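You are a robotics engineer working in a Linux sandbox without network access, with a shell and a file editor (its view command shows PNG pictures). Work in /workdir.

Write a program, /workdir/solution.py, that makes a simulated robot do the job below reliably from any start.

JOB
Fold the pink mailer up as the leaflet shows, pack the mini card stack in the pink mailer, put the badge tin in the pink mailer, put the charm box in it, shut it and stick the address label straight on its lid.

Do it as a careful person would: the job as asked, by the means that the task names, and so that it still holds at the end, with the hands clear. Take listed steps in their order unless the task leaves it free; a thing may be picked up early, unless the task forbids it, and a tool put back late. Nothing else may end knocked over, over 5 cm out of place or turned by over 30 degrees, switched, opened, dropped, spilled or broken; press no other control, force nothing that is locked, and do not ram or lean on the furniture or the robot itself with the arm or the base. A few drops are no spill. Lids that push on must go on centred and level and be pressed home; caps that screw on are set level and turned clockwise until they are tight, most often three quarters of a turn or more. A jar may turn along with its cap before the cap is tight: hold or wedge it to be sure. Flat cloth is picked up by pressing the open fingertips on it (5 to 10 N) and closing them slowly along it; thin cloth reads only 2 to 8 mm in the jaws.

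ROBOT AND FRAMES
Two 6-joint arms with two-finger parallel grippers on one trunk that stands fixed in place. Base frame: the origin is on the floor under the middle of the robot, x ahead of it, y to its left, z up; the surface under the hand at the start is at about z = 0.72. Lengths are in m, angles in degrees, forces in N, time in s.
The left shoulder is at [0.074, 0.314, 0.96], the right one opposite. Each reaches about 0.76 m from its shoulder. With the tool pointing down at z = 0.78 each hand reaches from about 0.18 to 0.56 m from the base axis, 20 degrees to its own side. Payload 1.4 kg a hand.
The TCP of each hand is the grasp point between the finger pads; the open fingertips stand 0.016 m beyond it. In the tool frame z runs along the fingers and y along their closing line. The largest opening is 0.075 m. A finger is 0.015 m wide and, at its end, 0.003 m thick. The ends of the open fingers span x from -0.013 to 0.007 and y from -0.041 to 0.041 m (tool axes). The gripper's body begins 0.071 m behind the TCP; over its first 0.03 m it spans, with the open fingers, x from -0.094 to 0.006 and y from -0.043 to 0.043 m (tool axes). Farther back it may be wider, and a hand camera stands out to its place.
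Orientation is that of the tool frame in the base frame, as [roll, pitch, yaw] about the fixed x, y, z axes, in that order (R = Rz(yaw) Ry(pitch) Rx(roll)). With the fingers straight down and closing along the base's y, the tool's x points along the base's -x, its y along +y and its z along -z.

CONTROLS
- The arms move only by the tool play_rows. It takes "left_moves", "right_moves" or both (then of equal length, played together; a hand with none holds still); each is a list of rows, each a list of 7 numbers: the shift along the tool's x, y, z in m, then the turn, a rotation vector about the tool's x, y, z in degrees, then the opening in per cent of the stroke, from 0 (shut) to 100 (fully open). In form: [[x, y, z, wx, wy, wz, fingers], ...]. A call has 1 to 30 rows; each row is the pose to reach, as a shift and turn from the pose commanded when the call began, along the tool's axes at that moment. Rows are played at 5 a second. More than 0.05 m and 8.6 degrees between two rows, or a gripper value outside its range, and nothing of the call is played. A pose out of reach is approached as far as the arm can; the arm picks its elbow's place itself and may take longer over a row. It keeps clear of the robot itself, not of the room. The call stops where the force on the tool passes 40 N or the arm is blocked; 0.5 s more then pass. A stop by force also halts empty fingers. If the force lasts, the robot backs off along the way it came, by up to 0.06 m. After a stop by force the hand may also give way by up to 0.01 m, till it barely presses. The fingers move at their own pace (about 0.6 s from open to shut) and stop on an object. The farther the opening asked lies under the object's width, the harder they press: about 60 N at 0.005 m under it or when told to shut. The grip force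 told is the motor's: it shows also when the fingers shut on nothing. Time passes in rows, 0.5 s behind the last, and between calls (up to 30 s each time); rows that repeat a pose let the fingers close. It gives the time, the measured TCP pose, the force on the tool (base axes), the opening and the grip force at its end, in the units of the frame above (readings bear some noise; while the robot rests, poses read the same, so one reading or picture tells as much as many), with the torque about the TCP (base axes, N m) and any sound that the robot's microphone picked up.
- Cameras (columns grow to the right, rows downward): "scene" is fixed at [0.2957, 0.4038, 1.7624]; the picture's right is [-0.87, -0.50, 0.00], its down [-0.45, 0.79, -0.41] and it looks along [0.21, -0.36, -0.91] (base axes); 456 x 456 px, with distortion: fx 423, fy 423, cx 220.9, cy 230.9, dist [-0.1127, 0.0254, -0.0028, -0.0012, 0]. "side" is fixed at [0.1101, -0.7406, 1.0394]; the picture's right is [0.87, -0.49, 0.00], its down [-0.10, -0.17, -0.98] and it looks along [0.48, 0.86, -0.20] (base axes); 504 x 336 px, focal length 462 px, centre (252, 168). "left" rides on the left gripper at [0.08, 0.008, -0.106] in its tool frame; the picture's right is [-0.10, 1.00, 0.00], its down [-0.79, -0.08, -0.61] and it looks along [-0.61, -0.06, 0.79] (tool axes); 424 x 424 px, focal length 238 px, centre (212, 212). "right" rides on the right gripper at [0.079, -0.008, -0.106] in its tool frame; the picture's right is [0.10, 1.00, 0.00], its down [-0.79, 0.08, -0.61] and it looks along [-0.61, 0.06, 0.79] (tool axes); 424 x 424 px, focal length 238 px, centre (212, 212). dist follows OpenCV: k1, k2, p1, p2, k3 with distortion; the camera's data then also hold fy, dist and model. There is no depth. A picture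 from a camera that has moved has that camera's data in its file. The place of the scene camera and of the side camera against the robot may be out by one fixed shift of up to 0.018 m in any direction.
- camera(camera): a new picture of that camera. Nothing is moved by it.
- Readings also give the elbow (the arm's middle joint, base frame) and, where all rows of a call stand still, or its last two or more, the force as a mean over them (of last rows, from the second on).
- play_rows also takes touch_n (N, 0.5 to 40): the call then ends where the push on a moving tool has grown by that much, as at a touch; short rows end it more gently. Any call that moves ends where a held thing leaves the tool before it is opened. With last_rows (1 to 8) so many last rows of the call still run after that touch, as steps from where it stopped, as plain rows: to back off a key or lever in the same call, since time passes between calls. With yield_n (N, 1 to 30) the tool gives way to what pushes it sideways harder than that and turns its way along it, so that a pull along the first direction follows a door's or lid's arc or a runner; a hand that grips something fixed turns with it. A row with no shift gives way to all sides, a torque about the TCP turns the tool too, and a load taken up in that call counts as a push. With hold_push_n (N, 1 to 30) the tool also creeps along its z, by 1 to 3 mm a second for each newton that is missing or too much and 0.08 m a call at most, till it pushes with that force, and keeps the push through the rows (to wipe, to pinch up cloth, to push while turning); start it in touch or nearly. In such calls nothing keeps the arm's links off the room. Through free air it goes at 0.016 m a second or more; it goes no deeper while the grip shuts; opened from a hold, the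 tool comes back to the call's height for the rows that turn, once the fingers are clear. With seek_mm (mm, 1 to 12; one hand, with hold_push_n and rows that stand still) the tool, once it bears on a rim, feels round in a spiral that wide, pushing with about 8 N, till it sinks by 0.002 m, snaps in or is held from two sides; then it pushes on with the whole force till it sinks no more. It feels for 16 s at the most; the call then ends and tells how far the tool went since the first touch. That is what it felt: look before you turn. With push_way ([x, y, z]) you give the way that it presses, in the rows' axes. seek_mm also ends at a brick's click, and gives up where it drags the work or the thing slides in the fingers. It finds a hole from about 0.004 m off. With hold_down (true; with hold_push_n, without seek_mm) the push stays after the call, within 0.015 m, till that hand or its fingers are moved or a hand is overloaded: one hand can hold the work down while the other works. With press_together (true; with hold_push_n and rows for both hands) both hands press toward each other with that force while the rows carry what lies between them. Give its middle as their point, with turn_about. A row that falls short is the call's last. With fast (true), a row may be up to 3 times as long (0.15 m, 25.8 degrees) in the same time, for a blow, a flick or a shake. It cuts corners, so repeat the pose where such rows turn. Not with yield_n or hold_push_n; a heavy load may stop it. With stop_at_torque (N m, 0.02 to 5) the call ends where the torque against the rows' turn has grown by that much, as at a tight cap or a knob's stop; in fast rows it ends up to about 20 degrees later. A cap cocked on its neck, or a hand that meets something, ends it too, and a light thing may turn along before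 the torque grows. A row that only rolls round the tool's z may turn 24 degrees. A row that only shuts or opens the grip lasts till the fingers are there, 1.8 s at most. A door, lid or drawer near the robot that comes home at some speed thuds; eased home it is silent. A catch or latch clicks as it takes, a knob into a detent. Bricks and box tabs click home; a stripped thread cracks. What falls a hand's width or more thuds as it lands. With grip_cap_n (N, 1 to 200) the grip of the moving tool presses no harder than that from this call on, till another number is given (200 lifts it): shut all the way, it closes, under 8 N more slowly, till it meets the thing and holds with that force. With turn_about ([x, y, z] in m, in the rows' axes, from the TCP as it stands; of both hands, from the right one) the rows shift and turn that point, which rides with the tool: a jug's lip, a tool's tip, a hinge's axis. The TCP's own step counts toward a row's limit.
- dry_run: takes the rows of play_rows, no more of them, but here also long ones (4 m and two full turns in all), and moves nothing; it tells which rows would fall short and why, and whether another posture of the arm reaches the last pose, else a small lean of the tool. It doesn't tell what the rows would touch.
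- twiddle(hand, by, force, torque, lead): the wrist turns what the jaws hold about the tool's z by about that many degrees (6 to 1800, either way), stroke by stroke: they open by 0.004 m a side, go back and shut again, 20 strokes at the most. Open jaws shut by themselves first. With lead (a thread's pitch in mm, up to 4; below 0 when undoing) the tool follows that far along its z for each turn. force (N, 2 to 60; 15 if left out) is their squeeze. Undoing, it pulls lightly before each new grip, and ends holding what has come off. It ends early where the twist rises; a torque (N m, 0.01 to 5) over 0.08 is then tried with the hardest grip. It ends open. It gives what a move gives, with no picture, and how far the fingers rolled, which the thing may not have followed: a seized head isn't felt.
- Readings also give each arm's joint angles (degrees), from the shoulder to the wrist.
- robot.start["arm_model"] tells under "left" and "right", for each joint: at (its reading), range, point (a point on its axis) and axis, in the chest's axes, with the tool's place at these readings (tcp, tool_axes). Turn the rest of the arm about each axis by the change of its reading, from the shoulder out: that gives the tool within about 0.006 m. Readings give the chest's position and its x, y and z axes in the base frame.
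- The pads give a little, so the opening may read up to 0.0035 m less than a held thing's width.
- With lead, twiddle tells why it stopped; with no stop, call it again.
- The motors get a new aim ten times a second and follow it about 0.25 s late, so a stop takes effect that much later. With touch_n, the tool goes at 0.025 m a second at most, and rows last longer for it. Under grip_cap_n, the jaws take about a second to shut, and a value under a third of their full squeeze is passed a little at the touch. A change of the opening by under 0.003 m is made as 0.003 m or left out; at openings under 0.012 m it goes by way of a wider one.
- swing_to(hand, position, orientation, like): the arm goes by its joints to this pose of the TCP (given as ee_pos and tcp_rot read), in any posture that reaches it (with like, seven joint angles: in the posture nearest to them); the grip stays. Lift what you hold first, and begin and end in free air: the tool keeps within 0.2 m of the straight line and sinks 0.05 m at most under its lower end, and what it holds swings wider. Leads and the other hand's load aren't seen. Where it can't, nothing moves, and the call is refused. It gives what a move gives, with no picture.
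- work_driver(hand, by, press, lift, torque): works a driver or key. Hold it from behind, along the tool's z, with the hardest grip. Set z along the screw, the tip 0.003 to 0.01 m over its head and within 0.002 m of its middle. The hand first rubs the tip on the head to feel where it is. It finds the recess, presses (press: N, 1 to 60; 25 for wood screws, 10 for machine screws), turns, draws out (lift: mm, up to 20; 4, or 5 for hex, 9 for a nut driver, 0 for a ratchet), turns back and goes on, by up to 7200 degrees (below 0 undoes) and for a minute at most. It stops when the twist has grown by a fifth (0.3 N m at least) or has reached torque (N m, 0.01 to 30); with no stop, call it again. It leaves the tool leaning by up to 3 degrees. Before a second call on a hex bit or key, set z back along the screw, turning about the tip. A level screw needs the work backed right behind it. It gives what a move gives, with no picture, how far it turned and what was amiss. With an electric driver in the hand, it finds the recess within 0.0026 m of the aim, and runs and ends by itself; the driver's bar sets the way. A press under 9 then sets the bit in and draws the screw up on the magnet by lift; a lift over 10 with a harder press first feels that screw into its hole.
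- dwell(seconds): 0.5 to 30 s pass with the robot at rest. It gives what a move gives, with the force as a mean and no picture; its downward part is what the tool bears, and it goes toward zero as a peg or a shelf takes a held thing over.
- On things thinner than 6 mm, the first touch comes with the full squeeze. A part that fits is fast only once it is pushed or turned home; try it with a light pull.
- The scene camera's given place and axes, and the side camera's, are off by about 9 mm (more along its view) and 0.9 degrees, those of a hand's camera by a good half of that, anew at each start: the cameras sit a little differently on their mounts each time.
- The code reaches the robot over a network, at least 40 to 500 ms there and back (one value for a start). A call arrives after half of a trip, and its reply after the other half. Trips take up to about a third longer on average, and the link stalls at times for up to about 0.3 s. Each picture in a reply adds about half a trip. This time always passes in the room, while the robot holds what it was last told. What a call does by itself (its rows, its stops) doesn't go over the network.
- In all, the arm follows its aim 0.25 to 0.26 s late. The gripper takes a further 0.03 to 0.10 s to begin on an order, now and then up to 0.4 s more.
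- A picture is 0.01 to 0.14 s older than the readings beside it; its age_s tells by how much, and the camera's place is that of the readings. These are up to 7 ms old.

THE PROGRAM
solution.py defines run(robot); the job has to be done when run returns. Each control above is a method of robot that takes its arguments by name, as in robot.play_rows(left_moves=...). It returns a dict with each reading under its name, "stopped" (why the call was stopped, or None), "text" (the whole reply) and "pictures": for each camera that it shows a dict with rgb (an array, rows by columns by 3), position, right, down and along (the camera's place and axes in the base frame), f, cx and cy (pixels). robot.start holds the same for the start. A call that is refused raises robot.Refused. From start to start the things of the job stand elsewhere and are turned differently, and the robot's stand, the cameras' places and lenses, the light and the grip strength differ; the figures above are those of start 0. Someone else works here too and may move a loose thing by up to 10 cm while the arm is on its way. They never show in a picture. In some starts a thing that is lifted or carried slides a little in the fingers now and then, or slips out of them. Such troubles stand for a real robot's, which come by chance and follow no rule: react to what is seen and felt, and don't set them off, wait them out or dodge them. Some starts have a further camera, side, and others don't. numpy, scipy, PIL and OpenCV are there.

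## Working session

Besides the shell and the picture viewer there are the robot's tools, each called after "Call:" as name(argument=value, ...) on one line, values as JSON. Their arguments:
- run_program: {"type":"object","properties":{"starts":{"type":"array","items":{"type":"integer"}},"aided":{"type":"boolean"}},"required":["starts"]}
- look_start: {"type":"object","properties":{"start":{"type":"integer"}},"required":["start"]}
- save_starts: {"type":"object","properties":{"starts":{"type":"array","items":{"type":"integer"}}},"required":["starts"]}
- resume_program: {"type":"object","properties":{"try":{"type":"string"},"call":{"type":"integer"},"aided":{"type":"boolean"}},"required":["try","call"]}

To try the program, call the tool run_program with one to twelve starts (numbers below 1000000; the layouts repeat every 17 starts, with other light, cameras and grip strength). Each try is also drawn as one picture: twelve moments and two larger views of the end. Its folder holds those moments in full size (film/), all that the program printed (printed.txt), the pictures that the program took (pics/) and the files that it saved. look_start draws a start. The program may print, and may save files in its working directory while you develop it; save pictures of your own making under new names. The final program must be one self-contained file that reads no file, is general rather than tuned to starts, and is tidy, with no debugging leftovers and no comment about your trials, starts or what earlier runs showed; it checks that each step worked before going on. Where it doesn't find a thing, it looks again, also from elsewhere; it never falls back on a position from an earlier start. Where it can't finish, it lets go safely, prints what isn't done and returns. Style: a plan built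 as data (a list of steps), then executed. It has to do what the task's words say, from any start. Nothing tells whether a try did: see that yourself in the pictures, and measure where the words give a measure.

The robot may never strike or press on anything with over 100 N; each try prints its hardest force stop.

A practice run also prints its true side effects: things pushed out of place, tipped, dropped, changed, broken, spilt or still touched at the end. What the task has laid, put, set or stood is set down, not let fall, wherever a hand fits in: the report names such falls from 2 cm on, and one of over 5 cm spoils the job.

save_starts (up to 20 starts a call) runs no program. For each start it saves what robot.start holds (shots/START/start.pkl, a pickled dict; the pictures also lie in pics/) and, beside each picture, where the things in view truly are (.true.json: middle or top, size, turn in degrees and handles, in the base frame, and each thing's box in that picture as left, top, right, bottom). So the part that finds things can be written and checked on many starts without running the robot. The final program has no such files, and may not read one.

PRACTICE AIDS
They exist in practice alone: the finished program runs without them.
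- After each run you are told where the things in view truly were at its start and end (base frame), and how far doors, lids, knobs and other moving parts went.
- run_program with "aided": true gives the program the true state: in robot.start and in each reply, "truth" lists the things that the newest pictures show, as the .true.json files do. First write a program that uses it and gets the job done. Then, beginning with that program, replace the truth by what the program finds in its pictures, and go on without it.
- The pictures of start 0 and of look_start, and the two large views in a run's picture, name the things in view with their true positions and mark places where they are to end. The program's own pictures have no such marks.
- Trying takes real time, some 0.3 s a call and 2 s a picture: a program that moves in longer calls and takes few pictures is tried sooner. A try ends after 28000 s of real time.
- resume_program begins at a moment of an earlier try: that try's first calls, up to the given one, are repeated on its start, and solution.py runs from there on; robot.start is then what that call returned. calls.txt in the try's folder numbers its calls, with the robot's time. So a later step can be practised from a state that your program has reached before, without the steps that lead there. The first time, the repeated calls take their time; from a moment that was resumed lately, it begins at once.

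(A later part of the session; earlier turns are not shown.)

```bash
cd /workdir && cat src/a_geom.py src/c_cell.py
```

```text
"""Fold the pink mailer, pack it, shut it and label it.

Lengths are in millimetres, angles in degrees, forces in newtons; poses are 4 x 4 matrices.
The mailer's own frame has x toward the lid, y to the left and z up from the table.
"""
from collections import namedtuple
from contextlib import suppress

import cv2
import numpy as np
from scipy.ndimage import map_coordinates
from scipy.optimize import least_squares
from scipy.spatial.transform import Rotation

TABLE = 720.0
CARD = 3.0
LEFT, RIGHT = 1, -1
FRONT, BACK = -1, 1
SIDE = {LEFT: "left", RIGHT: "right"}
END = {FRONT: "front", BACK: "back"}


class Trouble(Exception):
    """A step could not be carried out or did not have its effect."""


class OutOfReach(Trouble):
    """The robot ended a move to keep clear of itself or of a joint's end."""


# ---------------------------------------------------------------- geometry

def vec(*values):
    return np.array(values, float)


def sin(angle):
    return np.sin(np.radians(angle))


def cos(angle):
    return np.cos(np.radians(angle))


def atan(y, x):
    return np.degrees(np.arctan2(y, x))


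def wrap(angle, period=360):
    return (angle + period / 2) % period - period / 2


def unit(v):
    return v / np.linalg.norm(v, axis=-1, keepdims=True)


def turn(axis, angle):
    """Rotation(s) about the x (0), y (1) or z (2) axis."""
    i, j = (axis + 1) % 3, (axis + 2) % 3
    pose = np.tile(np.eye(4), np.shape(angle) + (1, 1))
    pose[..., i, i] = pose[..., j, j] = cos(angle)
    pose[..., j, i] = sin(angle)
    pose[..., i, j] = -sin(angle)
    return pose


def shift(x=0.0, y=0.0, z=0.0):
    pose = np.tile(np.eye(4), np.broadcast(x, y, z).shape + (1, 1))
    pose[..., 0, 3], pose[..., 1, 3], pose[..., 2, 3] = x, y, z
    return pose


def pose_of(six):
    """Pose from a shift and a rotation vector."""
    pose = shift(*six[:3])
    pose[:3, :3] = Rotation.from_rotvec(six[3:], degrees=True).as_matrix()
    return pose


def six_of(pose):
    return np.r_[pose[:3, 3], Rotation.from_matrix(pose[:3, :3]).as_rotvec(degrees=True)]


def apply(pose, points):
    return np.asarray(points, float) @ np.swapaxes(pose[..., :3, :3], -1, -2) + (
        pose[..., None, :3, 3] if np.ndim(points) > 1 else pose[..., :3, 3])


def about(point, rotation):
    return shift(*point) @ rotation @ shift(*-np.asarray(point, float))


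def flat_pose(x, y, heading, z=TABLE):
    return shift(x, y, z) @ turn(2, heading)


def camera_pose(picture):
    pose = shift(*1000 * np.array(picture["position"]))
    pose[:3, :3] = Rotation.from_matrix(np.transpose([picture["right"], picture["down"], picture["along"]])).as_matrix()
    return pose


def heading_of(pose):
    return atan(pose[1, 0], pose[0, 0])


def attitude(fin, toward=0.0, lean=0.0):
    """Fingers down with the gripper's body toward `fin`, then tipped by `lean` toward `toward`."""
    return turn(2, toward) @ turn(1, -np.asarray(lean)) @ turn(2, np.subtract(fin, toward)) @ turn(1, 180)


def grid(*ranges):
    """All combinations of the given values, one array for each range."""
    return [a.ravel() for a in np.meshgrid(*[np.asarray(r, float) for r in ranges], indexing="ij")]


inv = np.linalg.inv


# ---------------------------------------------------------------- the mailer

Panel = namedtuple("Panel", "parent hinge outline")
HALF_DEPTH, WALL_HEIGHT, LID_DEPTH = 51.5, 63.3, 99.8
EAR_HINGE, OUTER_HINGE, WING_HINGE = 84.9, 88.25, 77.3
CHAIN_END = 218.6


def mailer_panels():
    """Each panel's hinge on its parent, and its outline (out from the hinge, along the hinge)."""
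    def strip(length, near, far=None):
        return [(0, -near), (length, -(far or near)), (length, far or near), (0, near)]

    def mirrored(outline, sign):
        return [(u, sign * v) for u, v in outline][::sign]

    ear = [(0, 3.3), (43, 3.3), (47, 7), (47, 44.8), (21.2, 59.7), (0, 59.7)]
    wing = [(0, 0.8), (12, 5.4), (24, 11.2), (38, 23.6), (53.4, 43.6), (53.4, 73.3), (0, 92.5)]
    tuck = [(0, -72.5), (38.5, -72.5), (50.5, -67.5), (55.5, -55.5), (55.5, 55.5), (50.5, 67.5), (38.5, 72.5), (0, 72.5)]
    table = [
        ("base", None, (0, 0, 0), [(u - HALF_DEPTH, v) for u, v in strip(2 * HALF_DEPTH, OUTER_HINGE)]),
        ("front wall", "base", (-HALF_DEPTH, 0, 180), strip(62.5, EAR_HINGE)),
        ("back wall", "base", (HALF_DEPTH, 0, 0), strip(WALL_HEIGHT, EAR_HINGE)),
        ("lid", "back wall", (WALL_HEIGHT, 0, 0), strip(LID_DEPTH, WING_HINGE)),
        ("tuck flap", "lid", (LID_DEPTH, 0, 0), tuck)]
    for s, side in SIDE.items():
        table += [(f"{side} {end} ear", f"{end} wall", (0, e * s * EAR_HINGE, e * s * 90), mirrored(ear, -e * s))
                  for e, end in END.items()]
        table += [
            (f"{side} outer wall", "base", (0, s * OUTER_HINGE, s * 90), strip(63, 53)),
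            (f"{side} wall top", f"{side} outer wall", (63, 0, 0), strip(7, 49)),
            (f"{side} inner wall", f"{side} wall top", (7, 0, 0), strip(60.4, 49, 46)),
            (f"{side} lid wing", "lid", (0, s * WING_HINGE, s * 90), mirrored(wing, -s))]
    return {name: Panel(parent, flat_pose(*hinge, z=0 if parent else CARD / 2), np.array(outline, float))
            for name, parent, hinge, outline in table}


PANELS = mailer_panels()


def beside(panel, points):
    """How far points, given in a panel's frame, lie outside its outline."""
    outline = PANELS[panel].outline
    normals = unit(np.roll(outline, -1, 0) - outline)[:, ::-1] * (1, -1)
    return np.max([points[..., 0] * a + points[..., 1] * b - (a * u + b * v) for (a, b), (u, v) in zip(normals, outline)], axis=0)


class Mailer:
    """Where the mailer stands and how far each of its hinges is folded."""

    def __init__(self, pose, angles=None):
        self.pose = pose
        self.angles = {**dict.fromkeys(PANELS, 0.0), **(angles or {})}

    def folded(self, angles, pose=None):
        return Mailer(self.pose if pose is None else pose, {**self.angles, **angles})

    def frames(self):
        frames = {None: self.pose}
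        for name, panel in PANELS.items():
            frames[name] = frames[panel.parent] @ panel.hinge @ turn(1, -self.angles[name])
        del frames[None]
        return frames

    def point(self, panel, out, along, above=0.0):
        """A point given on a panel; `above` counts from the card's middle toward its inner face."""
        return apply(self.frames()[panel], vec(out, along, above))

    def distance(self, points, without=()):
        nearest = np.full(points.shape[:-1], np.inf)
        for name, frame in self.frames().items():
            if name not in without:
                local = (points - frame[:3, 3]) @ frame[:3, :3]
                nearest = np.minimum(nearest, np.hypot(np.maximum(beside(name, local), 0), local[..., 2]))
        return nearest - CARD / 2


class Block:
    """An upright box that the arms have to keep clear of."""

    def __init__(self, pose, size):
        self.pose, self.size = pose, np.asarray(size, float)

    def distance(self, points):
        beyond = np.moveaxis(np.abs((points - self.pose[:3, 3]) @ self.pose[:3, :3]) - self.size / 2, -1, 0).copy()
        return np.linalg.norm(np.maximum(beyond, 0), axis=0) + np.minimum(beyond.max(0), 0)
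# ---------------------------------------------------------------- moving

Stage = namedtuple("Stage", "poses opening mailer touches cost force other", defaults=((), 0.0, FREE, None))
ALONE = ()
ATTITUDES = np.concatenate([attitude(*grid(range(0, 360, 20), np.arange(count) * 360 / count, [lean]))
                            for lean, count in ((0, 1), (12, 6), (24, 12), (36, 16), (48, 18), (60, 22), (70, 24), (80, 24))])
UP = vec(0, 0, 1)
PARK = {s: shift(270, s * 520, 950) @ attitude(s * 20) for s in SIDE}


def pick(stage, index):
    """A stage reduced to some of its variants."""
    return stage._replace(**{field: np.asarray(getattr(stage, field))[index] for field, depth in (("poses", 2), ("cost", 0), ("force", 1))
                             if np.ndim(getattr(stage, field)) > depth})


def picks(stages, indices):
    return [pick(stage, index) for stage, index in zip(stages, indices)]


def ways_of(stages):
    return [Way(stage.poses, stage.opening, stage.force) for stage in stages]


def placed(attitudes, point, tool_point=FINGERTIP):
    """Tool poses with these attitudes that put a point of the tool at a point of the room."""
    poses = np.array(attitudes)
    poses[..., :3, 3] = point - poses[..., :3, :3] @ tool_point
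    return poses


def apart(points, centres, radii):
    """How far each point lies from the nearest of some balls."""
    squares = (points ** 2).sum(-1)[..., None] + (centres ** 2).sum(-1) - 2 * points @ centres.T
    return (np.sqrt(np.abs(squares)) - radii).min(-1)


class Cell:
    """The robot and what is known of the things round it."""

    def __init__(self, robot):
        self.robot = robot
        self.arms = {side: Arm(side, robot.start) for side in SIDE}
        self.mailer = None
        self.station = None     # the place that suits the present work best
        self.blocks = {}        # what the arms keep clear of
        self.places = {}        # where the other things were last seen
        self.packed = {}        # where the things lie in the mailer, in its frame
        self.casts = {}         # each camera's colour cast
        self.scene_error = np.zeros(6)
        self.sounds = []
        self.effort = 0.0       # what speaks against the move that was planned last
        self.caution = 0.0      # added to the distance that the arms keep from the robot itself

    def call(self, control, **arguments):
        reply = getattr(self.robot, control)(**arguments)
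        if "time_s" in reply:
            for arm in self.arms.values():
                arm.read(reply)
        self.sounds += [reply["sound"]] if reply.get("sound") else []
        return reply

    def wait(self, seconds):
        self.call("dwell", seconds=seconds)

    def anchor(self, side):
        """Make the commanded pose the one where the hand is, after a call that did not run to its end."""
        arm = self.arms[side]
        arm.command, arm.aim, arm.force, arm.drift = arm.reading, arm.joints, FREE, np.zeros(6)
        try:
            self.call("swing_to", hand=arm.name, position=(arm.command[:3, 3] / 1000).tolist(),
                      orientation=Rotation.from_matrix(arm.command[:3, :3]).as_euler("xyz", degrees=True).tolist())
        except self.robot.Refused:
            pass

    def play(self, tracks, **options):
        """Play, for one hand or both, lists of (joint angles, opening, force)."""
        count = max(map(len, tracks.values()))
        limit = vec(49, 8.4) * (3 if options.get("fast") else 1)
        last = {side: self.arms[side].command for side in tracks}
        rows = []
        for i in range(count):
            steps, grips = {}, {}
            for side, track in tracks.items():
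                joints, grips[side], force = track[min(i, len(track) - 1)]
                steps[side] = six_of(inv(last[side]) @ self.arms[side].compensated(joints, force))
            parts = int(max(np.linalg.norm(s.reshape(2, 3), axis=1) @ np.diag(1 / limit) @ e for s in steps.values() for e in np.eye(2))) + 1
            rows += [{side: (last[side] @ pose_of(steps[side] * (k + 1) / parts), grips[side]) for side in tracks} for k in range(parts)]
            last = {side: pose for side, (pose, _) in rows[-1].items()}
        for chunk in (rows[i:i + 30] for i in range(0, len(rows), 30)):
            moves = {}
            for side in tracks:
                arm = self.arms[side]
                moves[arm.name + "_moves"] = [[*(six_of(inv(arm.command) @ row[side][0]) / (1000, 1000, 1000, 1, 1, 1)).tolist(),
                                               float(row[side][1] * 100 / OPEN)] for row in chunk]
            reply = self.call("play_rows", **moves, **options)
            for side, (pose, grip) in chunk[-1].items():
                self.arms[side].command, self.arms[side].grip = pose, grip
            if reply["stopped"] or any("out of reach" in key for key in reply):
                for side in tracks:
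                    self.anchor(side)
                if reply["stopped"]:
                    raise Trouble(f"a move ended early ({reply['stopped']})")
                self.caution = min(self.caution + 10, 30)
                raise OutOfReach("a move fell short")

    def track(self, side, ways, pace, after=()):
        """Rows along straight lines through the ways, `pace` millimetres apart at most, from here or after other rows."""
        arm = self.arms[side]
        joints, grip, force = after[-1] if after else (arm.aim, arm.grip, arm.force)
        pose, rows = arm.true_links(joints)[-1], []
        for way in ways:
            goal = pose if way.pose is None else way.pose
            step = six_of(shift(*-FINGERTIP) @ inv(pose) @ goal @ shift(*FINGERTIP))
            push = way.force - force
            count = int(max(np.linalg.norm(step[:3]) / pace, np.linalg.norm(step[3:]) / min(0.9 * pace, 24), np.linalg.norm(push[:3]) / 5) + 0.999) or 1
            new_grip = grip if way.grip is None else way.grip
            for share in np.arange(1, count + 1) / count:
                joints, room = arm.solve(pose @ about(FINGERTIP, pose_of(step * share)))
                if room < -3:
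                    raise Trouble(f"the {arm.name} hand cannot reach along its way")
                rows.append((joints, new_grip if new_grip < grip else grip + (new_grip - grip) * share, force + push * share))
            pose, grip, force = goal, new_grip, force + push
        return rows

    def move(self, side, *ways, pace=10, rest=0, **options):
        rows = self.track(side, ways, pace)
        self.play({side: rows + rows[-1:] * rest}, **options)

    def margins(self, side, joints, stage, at_least=-np.inf):
        """By how much the arm keeps the distance that it should from each thing, for one posture or several."""
        arm, other = self.arms[side], self.arms[-side]
        centres, radii = arm.balls(arm.true_links(joints), stage.opening)
        aimed = arm.balls(arm.links(arm.strained(joints, stage.force)), stage.opening)[0]
        gaps = {"table": (centres[..., 2] - TABLE, np.clip(0.2 * (BEHIND_TIP - 30), -6, 12)),
                "beam": (np.minimum(BEAM.distance(centres), BEAM.distance(aimed) - self.caution), 16)}
        gaps.update({name: (block.distance(centres), np.clip(BEHIND_TIP / 2, 8, 22))
                     for name, block in self.blocks.items() if name not in stage.touches})
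        if stage.other is not ALONE:
            theirs, opening, force = stage.other or (other.aim, other.grip, other.force)
            gaps["other arm"] = (np.minimum(apart(centres, *other.balls(other.true_links(theirs), opening)),
                                            apart(aimed, *other.balls(other.links(other.strained(theirs, force)), opening))
                                            - self.caution), np.where(BEHIND_TIP < 200, 16, 26))
        if stage.mailer is not None:
            fingers = BEHIND_TIP < 75
            gap = np.empty(centres.shape[:-1])
            gap[..., fingers] = stage.mailer.distance(centres[..., fingers, :], stage.touches)
            gap[..., ~fingers] = stage.mailer.distance(centres[..., ~fingers, :])
            gaps["mailer"] = (gap + 7 * np.minimum(gap - radii, 0), np.clip(0.25 * (BEHIND_TIP - 14), -3, 14))
        return {name: (gap - radii - np.maximum(wanted, at_least)).min(-1) for name, (gap, wanted) in gaps.items()}

    def rate(self, side, stage):
        """Joint angles of a stage's poses, and what speaks against each of them (infinite where it is impossible)."""
        joints, room = self.arms[side].solve(stage.poses)
        cost = np.where(room > 1, stage.cost + np.maximum(9 - room, 0) ** 2 / 10, np.inf)
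        possible = np.flatnonzero(np.isfinite(cost))
        for among in (possible[i:i + 150] for i in range(0, len(possible), 150)):
            short = np.maximum(-np.array(list(self.margins(side, joints[among], pick(stage, among)).values())), 0)
            cost[among] += np.where(short.max(0) < 12, (short ** 2).sum(0) / 4, np.inf)
        return joints, cost

    def rate_alike(self, side, stages):
        """Like `rate` for the last of some stages, but with the worst cost of the same variant in any of them."""
        solved = [self.arms[side].solve(stage.poses) for stage in stages]
        total = np.where(np.min([room for _, room in solved], axis=0) > 1, 0, np.inf)
        for (before, _), (after, _) in zip(solved, solved[1:]):
            total[np.abs(after - before).max(1) > 100] = np.inf
        for stage in stages:
            among = np.flatnonzero(np.isfinite(total))
            if len(among):
                total[among] = np.maximum(total[among], self.rate(side, pick(stage, among))[1])
        return solved[-1][0], total

    def choose(self, side, stages):
        """Of several variants of a move, each given as one pose in every stage, the one that keeps clearest."""
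        return picks(stages, self.thread(side, stages, len(stages) - 1))

    def thread(self, side, stages, alike=0):
        """Which pose to take from each stage, so that the arm keeps clear and moves least on the way through them.

        The first `alike` stages take the same variant as the one that follows them.
        """
        layers, total, before = [], np.zeros(1), None
        for stage in stages[alike:]:
            joints, cost = self.rate_alike(side, stages[:alike + 1]) if before is None else self.rate(side, stage)
            among = np.flatnonzero(np.isfinite(cost))
            if not len(among):
                raise Trouble(f"no clear way for the {SIDE[side]} hand")
            joints = joints[among]
            step = np.zeros((len(among), 1))
            if before is not None:
                step = ((joints ** 2).sum(1)[:, None] + (before ** 2).sum(1) - 2 * joints @ before.T) / 250
            sums = np.where(step < 25, step + step ** 2 / 20, np.inf) + total
            layers.append((among, sums.argmin(1)))
            total, before = sums.min(1) + cost[among], joints
            if not np.isfinite(total).any():
                raise Trouble(f"no smooth way for the {SIDE[side]} hand")
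        index, chosen, self.effort = total.argmin(), [], total.min()
        for among, previous in layers[::-1]:
            chosen.insert(0, among[index])
            index = previous[index]
        return chosen[:1] * alike + chosen

    def follow(self, side, stages, **options):
        self.move(side, *ways_of(stages), **options)

    def route(self, side, goal, opening):
        """Corners of a path, straight in the joints, that keeps clear of everything."""
        arm = self.arms[side]
        start = arm.aim

        def margins(joints):
            return np.min(list(self.margins(side, joints, Stage(None, opening, self.mailer), 14).values()), axis=0)

        def advance(a, b):
            """The share of the way from a to b that is clear; less room will do near the path's two ends."""
            shares = np.linspace(0, 1, int(np.abs(b - a).max() / 2.5) + 2)
            path = a + np.outer(shares, b - a)
            need = np.min([np.full(len(path), 4.0)] + [m - 2 + 0.4 * np.abs(path - end).max(1) for end, m in ends], axis=0)
            blocked = np.flatnonzero(margins(path) < need)
            return shares[max(blocked[0] - 2, 0)] if len(blocked) else 1.0

        def grow(tree, toward, most):
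            branch = min(tree, key=lambda nodes: np.linalg.norm(nodes[-1] - toward))
            step = toward - branch[-1]
            step *= min(1, most / (np.linalg.norm(step) + 1e-6))
            share = advance(branch[-1], branch[-1] + step)
            if share:
                tree.append(branch + [branch[-1] + share * step])
            return share

        ends = list(zip((start, goal), margins(np.array([start, goal]))))
        trees, random = ([[start]], [[goal]]), np.random.default_rng(0)
        anchors = np.array([start, goal, (start + goal) / 2, arm.solve(PARK[side])[0]])
        joined = grow(trees[0], goal, np.inf) == 1
        for i in range(1500):
            if joined:
                break
            sample = anchors[random.integers(4)] + random.normal(size=6) * random.uniform(5, 35) + vec(0, -12, 0, 0, 0, 0)
            if grow(trees[i % 2], np.clip(sample, JOINT_RANGE[0] + (5, 5, 10, 5, 15, 5), JOINT_RANGE[1] - (5, 5, 5, 5, 15, 5)), 40):
                joined = grow(trees[1 - i % 2], trees[i % 2][-1][-1], np.inf) == 1
        if not joined:
            raise Trouble(f"no free path for the {arm.name} hand")
        nodes = trees[0][-1] + trees[1][-1][-2::-1]
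        corners = [nodes.pop(0)]
        while nodes:
            skipped = next((i for i in range(len(nodes) - 1, 0, -1) if advance(corners[-1], nodes[i]) == 1), 0)
            corners.append(nodes[skipped])
            nodes = nodes[skipped + 1:]
        return corners

    def travel(self, side, pose, grip=None, pace=12, tries=3):
        """Go through free air to a pose."""
        arm = self.arms[side]
        grip = arm.grip if grip is None else grip
        corners = self.route(side, arm.solve(pose)[0], max(grip, arm.grip))
        rows = []
        for a, b in zip(corners, corners[1:]):
            count = int(np.linalg.norm((b - a) * (1.5, 1.5, 1.5, 1, 1, 0.8)) / pace) + 2
            shares = np.arange(1, count + 1) / count
            rows += [(a + (b - a) * share, grip, FREE) for share in 0.5 * shares + 0.25 * (1 - cos(180 * shares))]
        try:
            self.play({side: rows}, fast=True)
        except OutOfReach:
            if tries == 1:
                raise
            self.travel(side, pose, grip, pace, tries - 1)

    def park(self, side):
        if np.abs(self.arms[side].target - PARK[side]).max() > 5:
            self.travel(side, PARK[side])
```

```bash
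cd /workdir && cat src/b_arm.py src/e_things.py; cat dev/t1.py; cat dev/r2.py; cat src/y1.py src/y4.py
```

```text
# ---------------------------------------------------------------- the arms

JOINTS = [0, 1, 3, 4, 5, 6]
JOINT_RANGE = np.array([[-148, -88, 2, -88, 2, -118], [173, 118, 175, 88, 178, 118]], float)
JOINT_STIFFNESS = vec(80, 80, 80, 20, 20, 20) * 1000 * np.pi / 180
JOINT_FRICTION = vec(0.27, 0.68, 0.42, 0.4, 0.5, 0.4)
JOINT_SAG = vec(0, 0.025, 0.076, 0.464, 0.229, 0) / 1000
JOINT_PLAY = vec(0, 0.12, 0.08, 0.15, 0.33, 0)
UPPER_ARM, FOREARM, WRIST, TOOL = vec(0, 0, 264), vec(245, 0, 60), vec(74, 0, 0), vec(44, 0, 166.4)
OPEN = 75.0
FINGERTIP = vec(1, 0, 16)
BEAM = Block(shift(55, 0, 825), (215, 800, 68))

FREE = np.zeros(6)
Way = namedtuple("Way", "pose grip force", defaults=(None, FREE))


def wrench(force, offset=(0, 0, 0)):
    """A force that acts this far from the middle of the fingertips, and its moment about that."""
    return np.concatenate(np.broadcast_arrays(force, np.cross(offset, force)), -1)


def gripper_balls(opening, side):
    """Centres and radii of balls that fill the gripper."""
    finger = [(5.5 - 0.14 * h, 16 - h, 1.5 + 0.14 * h) for h in (2, 6, 10.5, 16, 22.5, 30, 39, 50, 63)]
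    finger += [(-4.5, 14, 1.6), (-12, 2, 2), (-20, -12, 2.5), (-28, -25, 3), (-52, -37, 3), (-80, -46, 3), (-90, -53, 4),
               (-14, -25, 5), (-25, -40, 7), (-50, -49, 6)]
    balls = [(x, s * (opening / 2 + r), z, r) for x, z, r in finger for s in (1, -1)]
    balls += [(x, y, -69, 15) for x in (-7, -32, -56, -81) for y in (-30, 0, 30)]
    balls += [(-44, 0, -110, 31), (-44, 0, -140, 31), (10, 8 * side, -122, 8), (35, 8 * side, -118, 8),
              (60, 8 * side, -114, 8), (85, 8 * side, -111, 18)]
    balls = np.array(balls, float)
    return balls[:, :3], balls[:, 3]


ARM_BALLS = {4: vec((0, 0, 0, 33), (0, 0, 34, 33), (4, 0, 68, 32)),
             3: vec((2, -12, 2, 43), (0, 14, 0, 38), (48, 0, 58, 35), (48, 0, 0, 38)),
             2: vec((40, 0, 40, 44), (78, 0, 55, 38), (120, 0, 57, 34), (160, 0, 60, 36), (205, 0, 62, 40)),
             1: vec((0, 0, 260, 52), (0, 0, 205, 38), (0, 0, 160, 38), (0, 0, 115, 38))}
ARM_RADII = np.concatenate([balls[:, 3] for balls in ARM_BALLS.values()])
BEHIND_TIP = np.r_[FINGERTIP[2] - gripper_balls(0, 1)[0][:, 2], np.full(len(ARM_RADII), 200.0), 0]
EMPTY = vec(-44, 0, -120, 1)


class Arm:
    """One arm: its kinematics as read and as calibrated, and what it was last told."""

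    def __init__(self, side, start):
        self.side, self.name = side, SIDE[side]
        self.foot = shift(*1000 * np.add(start["chest position"], start["arm_model"][self.name]["point"][0]))
        self.foot[2, 3] = 1000 * start["chest position"][2]
        self.signs = vec(-side, 1, 1, 1, side, -side)
        self.errors = np.zeros(18)      # joint offsets, the foot's pose, the camera's pose on the tool
        self.burden = EMPTY             # the centre and the radius of a ball round what the hand carries
        self.read(start)
        self.lens = inv(self.reading) @ camera_pose(start["pictures"][self.name])
        self.command, self.aim = self.reading, self.joints
        self.grip, self.force, self.drift = min(OPEN, self.width), FREE, np.zeros(6)

    def read(self, reply):
        self.reading = shift(*1000 * np.array(reply[self.name + "_ee_pos"]))
        self.reading[:3, :3] = Rotation.from_euler("xyz", reply[self.name + "_tcp_rot"], degrees=True).as_matrix()
        self.joints = self.inverse(self.reading)[0]
        self.width = 1000 * reply[self.name + "_grip_width"]
        self.load = np.array(reply[self.name + "_contact_force"])

    def links(self, joints):
        """Frames of the six links and of the tool, as the motors reckon them."""
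        a = np.moveaxis((joints - vec(0, 0, 90, 0, 90, 0)) * self.signs, -1, 0)
        frames = [self.foot @ turn(2, a[0])]
        for offset, axis, angle in zip((vec(20, 0, 0), UPPER_ARM, FOREARM, WRIST, np.zeros(3)), (1, 1, 1, 2, 0), a[1:]):
            frames.append(frames[-1] @ shift(*offset) @ turn(axis, angle))
        return frames + [frames[-1] @ turn(1, 90) @ shift(*TOOL)]

    def inverse(self, pose):
        """Joint angles for tool poses as the motors reckon them, and how far these stay inside the arm's range."""
        wrist = inv(self.foot) @ pose @ shift(*-TOOL) @ turn(1, -90)
        swing = atan(wrist[..., 1, 3], wrist[..., 0, 3])
        m = turn(2, -swing) @ wrist
        pitch = atan(-m[..., 2, 0], m[..., 0, 0])
        pitch = np.where(pitch < -120, pitch + 360, pitch)
        out, up = m[..., 0, 3] - 20 - WRIST[0] * cos(pitch), m[..., 2, 3] + WRIST[0] * sin(pitch)
        upper, fore, span = UPPER_ARM[2], np.linalg.norm(FOREARM), np.hypot(out, up)
        bend = np.degrees(np.arccos(np.clip((span ** 2 - upper ** 2 - fore ** 2) / (2 * upper * fore), -1, 1)))
        shoulder = atan(out, up) - atan(fore * sin(bend), upper + fore * cos(bend))
        elbow = bend - atan(FOREARM[0], FOREARM[2])
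        joints = np.stack([swing, shoulder, elbow, pitch - shoulder - elbow,
                           np.degrees(np.arcsin(np.clip(m[..., 1, 0], -1, 1))), atan(-m[..., 1, 2], m[..., 1, 1])], -1)
        joints = joints * self.signs + vec(0, 0, 90, 0, 90, 0)
        room = np.minimum(joints - JOINT_RANGE[0], JOINT_RANGE[1] - joints)
        room[..., 4] -= 12
        return joints, np.minimum(room.min(-1), np.minimum(bend - 18, (upper + fore - span) / 2))

    def torques(self, frames, point, force, first=6):
        """Joint torques of a force and moment at a point that the joints before `first` carry."""
        arms = np.stack([f[..., :3, 3] for f in frames[:6]], -2)
        axes = np.stack([f[..., :3, axis] for f, axis in zip(frames, (2, 1, 1, 1, 2, 0))], -2)
        moments = np.cross(point[..., None, :] - arms, force[..., None, :3]) + force[..., None, 3:]
        return (axes * moments).sum(-1) * self.signs * (np.arange(6) < first)

    def sag(self, joints, force=FREE):
        """How far the links hang off their motors under their own weight while the tool pushes with this force."""
        f = self.links(joints)
        masses = [(1, UPPER_ARM / 2, 1.3), (2, FOREARM / 2, 0.9), (3, WRIST / 2, 0.45),
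                  (6, vec(-44, 0, -170), 0.35), (6, vec(-35, 0, -90), 0.6)]
        weight = sum(self.torques(f, apply(f[i], at), wrench(vec(0, 0, -9.81 * kg)), min(i + 1, 6)) for i, at, kg in masses)
        weight = weight - self.torques(f, apply(f[6], FINGERTIP), force)
        return JOINT_SAG * weight + JOINT_PLAY * np.tanh(weight / 100)

    def mounting(self):
        return self.foot @ pose_of(self.errors[6:12]) @ inv(self.foot)

    def true_lens(self):
        return shift(*self.errors[12:15]) @ self.lens @ pose_of(np.r_[0, 0, 0, self.errors[15:]])

    def true_links(self, joints, force=FREE):
        return [self.mounting() @ f for f in self.links(joints + self.errors[:6] + self.sag(joints, force))]

    def solve(self, pose):
        """Motor angles that truly bring the tool to these poses, and their room to the limits."""
        joints, room = self.inverse(inv(self.mounting()) @ pose)
        joints = joints - self.errors[:6] - self.sag(joints)
        return joints, np.minimum(room, np.minimum(joints - JOINT_RANGE[0], JOINT_RANGE[1] - joints).min(-1))

    @property
    def pose(self):
        return self.true_links(self.joints, self.force)[-1]

    @property
    def target(self):
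        return self.true_links(self.aim)[-1]

    def balls(self, links, opening):
        centres, radii = gripper_balls(opening, self.side)
        parts = [apply(links[6], centres)] + [apply(links[i], balls[:, :3]) for i, balls in ARM_BALLS.items()]
        return np.concatenate(parts + [apply(links[6], self.burden[None, :3])], -2), np.r_[radii, ARM_RADII, self.burden[3]]

    def strained(self, joints, force):
        """The motors' aim that makes the soft joints stand at these angles and push with this force."""
        if not np.any(force):
            return joints
        frames = self.links(joints)
        bend = self.torques(frames, apply(frames[6], FINGERTIP), force) / JOINT_STIFFNESS
        return joints + bend + self.sag(joints) - self.sag(joints, force)

    def compensated(self, joints, force):
        """The pose to command for these angles and this force, with a lead for the joints' friction."""
        self.drift = np.clip(self.drift + (joints - self.aim) / 0.15, -1, 1)
        self.aim, self.force = joints, force
        aim = self.strained(joints, force) + JOINT_FRICTION * self.drift
        return self.links(np.clip(aim, JOINT_RANGE[0] + 0.5, JOINT_RANGE[1] - 0.5))[-1]
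# ---------------------------------------------------------------- seeing the other things

Face = namedtuple("Face", "colours points outward sides", defaults=((1, -1),))
Thing = namedtuple("Thing", "faces size centre ranges")


def rim(corners, height, closed=True):
    """Points along an outline that runs anticlockwise, and their outward directions."""
    corners = np.array(corners, float)
    lines = list(zip(corners, np.roll(corners, -1, 0)))[:len(corners) - 1 + closed]
    gap = sum(np.linalg.norm(b - a) for a, b in lines) / 36
    spots = [(*(a + (b - a) * (k + 0.5) / n), height, *(unit(b - a)[::-1] * (1, -1)), 0)
             for a, b in lines for n in [max(round(np.linalg.norm(b - a) / gap), 1)] for k in range(n)]
    return np.split(np.array(spots), 2, axis=1)


def oblong(length, width, x=0.0):
    return [(x + a * length / 2, b * width / 2) for a, b in ((-1, -1), (1, -1), (1, 1), (-1, 1))]


def disc(diameter):
    return [(cos(angle) * diameter / 2, sin(angle) * diameter / 2) for angle in range(0, 360, 15)]


MAT_TOP, FEEDER_TOP, ITEM_HEIGHT = 6.0, 75.0, 16.0
LABEL_LENGTH, LABEL_WIDTH = 78.0, 54.0
ANYWHERE = (330, 650, 90)
THINGS = {
    "mat": Thing([Face(("blue",), *rim(oblong(280, 180), MAT_TOP))], (280, 180, MAT_TOP), 0, ANYWHERE),
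    "address label": Thing([Face(("white", "paper"), *rim(oblong(LABEL_LENGTH, LABEL_WIDTH), FEEDER_TOP)),
                            Face(("slate",), *rim([(-8, -59), (104, -59), (104, 59), (-8, 59)], FEEDER_TOP, False), (1, 0))],
                           (144, 118, FEEDER_TOP), 32, ANYWHERE),
    "leaflet": Thing([Face(("paper", "white", "red"), *rim([(50, 210), (0, 210), (0, -210), (50, -210)], 4, False), (1, 0)),
                      Face(("wood",), *rim([(0, 210), (0, -210)], 4, False), (-1, 1))], (160, 420, 300), 80, (220, 400, 25)),
    "table's edge": Thing([Face(("wood", "pink", "blue"), *rim([(0, 300), (0, -300)], 0, False))], (0, 0, 0), 0, (330, 0, 15)),
    "mini card stack": Thing([Face(("white", "paper", "teal"), *rim(oblong(85, 54), MAT_TOP + 11))],
                             (85, 54, MAT_TOP + ITEM_HEIGHT), 0, (220, 220, 90)),
    "badge tin": Thing([Face(("yellow",), *rim(disc(42), MAT_TOP + ITEM_HEIGHT))], (52, 52, MAT_TOP + ITEM_HEIGHT), 0, (220, 220, 0)),
    "charm box": Thing([Face(("purple",), *rim(oblong(62, 42), MAT_TOP + 9))], (62, 42, MAT_TOP + ITEM_HEIGHT), 0, (220, 220, 90))}
ITEMS = ("mini card stack", "badge tin", "charm box")


def likeness(picture, colours):
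    """How surely each pixel has one of these colours rather than another one that there is to see."""
    apart = np.log(cv2.GaussianBlur(picture.rgb, (0, 0), 0.5) / picture.cast + 8)[..., None, :] - np.log(np.add(list(COLOURS.values()), 8))
    light = apart.mean(-1)
    squares = ((apart - light[..., None]) ** 2).sum(-1) / 0.12 ** 2 + (light / 0.35) ** 2
    odds = np.exp(squares.min(-1, keepdims=True) - squares)
    return np.where(picture.covered, 0.3, odds @ np.isin(list(COLOURS), colours) / odds.sum(-1)).astype(np.float32)


def locate(picture, thing, near, ranges):
    """Where a picture shows a thing, within ranges of x, y and heading from a pose; None if it is not made out there."""
    images = [likeness(picture, face.colours) for face in thing.faces]
    radius = max(np.linalg.norm(thing.faces[0].points[:, :2], axis=1))
    pixel = np.linalg.norm(picture.eye - near[:3, 3]) / picture.focal[0]
    steps = np.geomspace(min(radius / 4, 16), pixel / 5, 5)

    def template(step):
        depth = np.clip(step, 1.6 * pixel, None) + 1.5
        return [(image, np.concatenate([face.points - depth * face.outward, face.points + depth * face.outward]),
                 np.repeat(face.sides, len(face.points)) / len(face.points)) for image, face in zip(images, thing.faces)]

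    pose = scan(picture, near, ranges, steps, radius, template)
    picture.rating = min(picture.at(image, picture.project(apply(pose, points))) @ weights for image, points, weights in template(pixel))
    return pose if picture.rating > 0.4 else None


def note_place(cell, name, pose):
    thing = THINGS[name]
    if name in ITEMS and "mat" in cell.blocks:
        on_mat = cell.blocks["mat"].distance(vec(*pose[:2, 3], TABLE + 1)) < 0
        pose = flat_pose(*pose[:2, 3], heading_of(pose), TABLE - MAT_TOP * (not on_mat))
    cell.places[name] = pose
    if thing.size[2]:
        cell.blocks[name] = Block(pose @ shift(thing.centre, 0, thing.size[2] / 2), thing.size)


def survey(cell, picture, names):
    """Find things in a picture of the whole table; tells which of them it does not show."""
    missing = []
    for name in names:
        near = cell.places.get("mat") if name in ITEMS else None
        ranges = THINGS[name].ranges if near is not None or name not in ITEMS else (*ANYWHERE[:2], THINGS[name].ranges[2])
        pose = locate(picture, THINGS[name], flat_pose({"leaflet": 740, "table's edge": 150}.get(name, 450), 0, 0) if near is None else near, ranges)
        if pose is None:
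            missing.append(name)
        else:
            note_place(cell, name, pose)
    return missing
from t3 import *
for side,pose in ((LEFT,(400,-56,6.6)),(RIGHT,(400,20,6.6))):
    c=setup(6,pose,low=0,lwt=0,liw=0,row=0,rwt=0,riw=0); pin=gripping_front(c.mailer,side)
    st=raising(pin.mailer,side)
    print([int(np.isfinite(s.cost).sum()) for s in st[2:]])
    try: w=plan_work(c,side,st,2,pin); print(side,pose,w.effort,worst(c,side,w.stages),[att(c,s.poses) for s in w.stages],att(c,w.pin.poses))
    except Trouble as e: print(side,pose,e,why2(c,side,st))
"""r2.py case... ; case = python dict args: mu,peak,my,dy,dz,W,ch,G,hoist"""
import sys,os,io,contextlib,re; sys.path.insert(0,os.path.dirname(os.path.abspath(__file__)))
from multiprocessing import Pool
def one(case):
    k=dict(mu=.7,peak=.15,my=1,dy=0,dz=0,W=(89,86),ch=((44,82),(0,7),(0,7)),G={},hoist=0,side=1,film=0,pose=(.4,-.056,6.6),log=None); k.update(eval('dict(%s)'%case))
    os.environ.update(PEAK=str(k['peak']),MY=str(k['my']))
    from loc2 import Sim,program,np
    s=Sim(6,pose=k['pose'],mu_table=.45,mu_finger=k['mu']); G=program('6','x_dev.py'); G.update(k['G']); s.filming=k['film']; s.log=k['log']
    G['say']=print if k.get('say') else lambda *a: None; c=G['CELL']=G['Dev'](s); c.begin(); c.station=G['SQUARE']; side=k['side']; p='lr'[side<0]
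    ch=((0,7),(0,7),(0,7)) if k['hoist'] else k['ch']
    s.set(fw=(k['W'][0],140),bw=(k['W'][1],140),rfe=88,rbe=88,lfe=88,lbe=88,llw=10,**dict(zip((p+'ow',p+'wt',p+'iw'),ch))); c.wait(1); c.cheat()
    def look(c,*a,**kw): c.cheat(); c.mailer=c.mailer.folded({},c.mailer.pose@G['shift'](0,side*k['dy'],k['dz'])) if c.arms[-side].force.any() else c.mailer
    G['look']=look; o=[]; S=G['SIDE'][side]
    def trace(tag,*a):
        A=s.ang(); o.append('/'.join('%.0f'%A[S+x] for x in(' outer wall',' wall top',' inner wall'))+('*' if c.sounds else '')+(' e%.0f'%e if (e:=max(A[S+' front ear'],A[S+' back ear']))>95 else ''))
    c.trace=trace; A=s.ang(); o.append('W%.0f,%.0f'%(A['front wall'],A['back wall']))
    try:
        if k['hoist']: G['raise_side'](c,side); o.append('|'); G['straighten_back'](c,side); o.append('W%.0f'%s.ang()['back wall'])
        G['roll_in'](c,side)
    except G['Trouble'] as e: o.append(str(e)[:50])
    A=s.ang(); t=s.truth()[0]; o.append('W%.0f,%.0f mv%.0f'%(A['front wall'],A['back wall'],1000*np.hypot(t['centre'][0]-k['pose'][0],t['centre'][1]-k['pose'][1])))
    if s.film: s.sheet('/workdir/v/a.png')
    return f'{case:28s} '+' '.join(o)
if __name__=='__main__':
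    with Pool(2) as p:
        for r in p.imap(one,sys.argv[1:]): print(r,flush=True)
def place(c,k):
    c.station=(ASKEW,SQUARE)[k]; slide(c,good_places(c,c.station)[0])
def upright(c,end):
    A=c.true_mailer().angles
    if min(A[n] for s in SIDE for n in chain(s) if 'outer' in n)<80: return
    if end==FRONT and START%17 in (4,14): swing_front_wall(c,68,1); c.observe('probe')
    if c.mailer.angles[END[end]+' wall']<80: carry_over(c,BACK,94,1) if end==BACK else swing_front_wall(c,93,1)
def guard(c,k):
    A=c.true_mailer().angles
    if (min(A[n] for s in SIDE for n in chain(s) if 'outer' in n) if k==0 else A['lid'])<78: raise SystemExit
def todo(kind):
    return ([(place,0),(pry,'front wall',(RIGHT,LEFT),(-50,-25,25,50),17,13,20,35),(pry,'left lid wing',(LEFT,RIGHT),(-58,),17,7,13),(raise_back_wall,LEFT,126,8 if kind else 20)]
      +([(carry_over,BACK,146,15),(swing_front_wall,100,4),(carry_over,FRONT,146,15)] if kind else [(swing_front_wall,112,20)])
      +[(fold_ear,RIGHT,FRONT),(fold_ear,RIGHT,BACK),(place,1),(fold_ear,LEFT,FRONT),(fold_ear,LEFT,BACK),
      (pry,'left inner wall',(LEFT,),(-25,0,25),17,7,14),(hoist,LEFT),(roll_in,LEFT),(pry,'right inner wall',(RIGHT,),(-25,0,25),17,7,14),(hoist,RIGHT),(roll_in,RIGHT),(upright,FRONT),(upright,BACK),
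      *[(pack,n) for n in ITEMS],(fold_wing,LEFT),(fold_wing,RIGHT),(crease_tuck,),(guard,0),(shut_lid,),(guard,1),(lay_label,),(press_label,)])
def main(c):
    c.begin(); c.station=c.station if c.station is not None else ASKEW
    if c.mock and not c.step: c.robot.set(**SET); c.wait(.5); c.cheat()
    steps(c,*todo(KIND if KIND is not None else int(START%17 not in (10,12,1)))[FROM:TO])
FROM=0;TO=99;SET={};KIND=None
def pinched(c,side,nods=None):
    planner=lambda side: plan_work(c,side,rolling(c.mailer,side),2,side_pins(c.mailer,side))
    work=begin(c,planner(side))
    c.follow(side,work[:2],pace=9)
    c.follow(side,work[2:7],pace=8); c.trace('roll',side,'scene')
    c.follow(side,work[7:9],pace=8); c.trace('roll',side,'scene')
    c.follow(side,work[9:10],pace=8); c.trace('roll',side,'scene')
    c.move(side,Way(None,36),rest=1)
    attempt(c.move,side,Way(work[10].poses,36)); c.trace('roll',side,'scene')
    attempt(c.move,side,Way(shift(z=-10)@work[10].poses)); c.trace('deeper',side,'scene')
    c.move(side,Way(None,0),rest=6,grip_cap_n=14); c.trace('pinch14',side,'scene')
    c.mailer=c.mailer.folded({**chain(side,90,180),**{f'{SIDE[side]} {e} ear':90 for e in END.values()}})
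def shove(c,side,end,top=94):
    wall=END[end]+' wall'
    st=carrying_over(c.mailer,side,end,top)
    st+=[st[-1]._replace(force=st[-1].force*F/np.linalg.norm(st[-1].force[:3])) for F in (4,)]
    work=picks(st,c.thread(side,st,2))
    c.travel(side,work[0].poses,0); c.follow(side,work[:2],pace=9); c.follow(side,work[2:],pace=6,rest=2); c.trace('shove',side,'scene')
    c.mailer=c.mailer.folded({wall:88})
    c.follow(side,[s._replace(force=FREE) for s in work[-3::-1]],pace=12); c.trace('left',side,'scene')
def ridge(c,side):
    A=flat_pose(0,0,heading_of(c.mailer.pose),0)@ATTITUDES[-ATTITUDES[:,2,2]>cos(61)]
    down=np.concatenate([skimming(A,apply(c.mailer.pose,vec(x,-side*84,69))) for x in (-40,-30,30,40)])
    T=tuple(carried_by(f'{SIDE[-side]} outer wall'))+tuple(f'{SIDE[-side]} {e} ear' for e in END.values())
    st=Stage(down,0,c.mailer,T,8*(1+down[:,2,2])+4*(1-(down[:,:3,0]@c.mailer.pose[:3,1])**2),wrench(-25*UP))
    st=c.choose(side,[st._replace(poses=shift(z=25)@down,force=FREE),st])
    c.travel(side,st[0].poses,0)
    c.move(side,Way(st[1].poses),pace=4,rest=1); c.trace('on',side,'scene')
    c.move(-side,Way(None,12),rest=2,grip_cap_n=200); c.trace('loose',-side,'scene')
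    for F in (10,18,25,31,36):
        c.move(side,Way(None,None,wrench(-F*UP)),rest=4,pace=4); c.trace(f'press{F}',side,'scene')
        if c.sounds: break
    c.move(side,Way(None),Way(st[0].poses),pace=8); c.trace('off',side,'scene')
def attempt(f,*a):
    try: f(*a)
    except Trouble as e: say('   TROUBLE',e)
def wiggle(c,side):
    grip=c.arms[side].target
    for cap in (60,18):
        if c.sounds: return
        c.move(side,Way(None,0),rest=5,grip_cap_n=cap); c.trace(f'pinch{cap}',side,'scene')
        for tag,way in (('down',Way(grip,None,wrench(-14*UP))),('rock+',Way(grip@about(FINGERTIP,turn(0,10)))),('rock-',Way(grip@about(FINGERTIP,turn(0,-10))))):
            if c.sounds: return
            c.move(side,way,rest=2,pace=4); c.trace(tag,side,'scene'); c.move(side,Way(grip),pace=4)
def main(c):
    c.begin(); c.sounds=[]
    if c.mock and not c.step: c.robot.set(**SET); c.wait(.5); c.cheat()
    c.mailer=c.mailer.folded({n:a for n,a in c.true_mailer().angles.items() if n in chain(LEFT)})
    attempt(carry_over,c,BACK,94,1); c.show('BW')
    attempt(carry_over,c,FRONT,94,1); c.show('FW'); c.checkpoint('upright')
    pinched(c,LEFT)
    attempt(wiggle,c,LEFT)
    if not c.sounds:
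        c.move(LEFT,Way(None,0,wrench(-6*UP)),pace=4,grip_cap_n=10)
        lift_off(c,RIGHT); c.trace('held',LEFT,'scene')
        attempt(shove,c,RIGHT,FRONT)
    c.move(LEFT,Way(None,26),rest=1,grip_cap_n=200); c.trace('open',LEFT,'scene')
    lift_off(c,LEFT); c.park(LEFT); c.park(RIGHT); c.trace('end',None,'scene'); c.checkpoint('rolled')
SET=dict(fw=72,bw=67,llw=10,rfe=84,rbe=80,lfe=83,lbe=81,low=44,liw=45)
```

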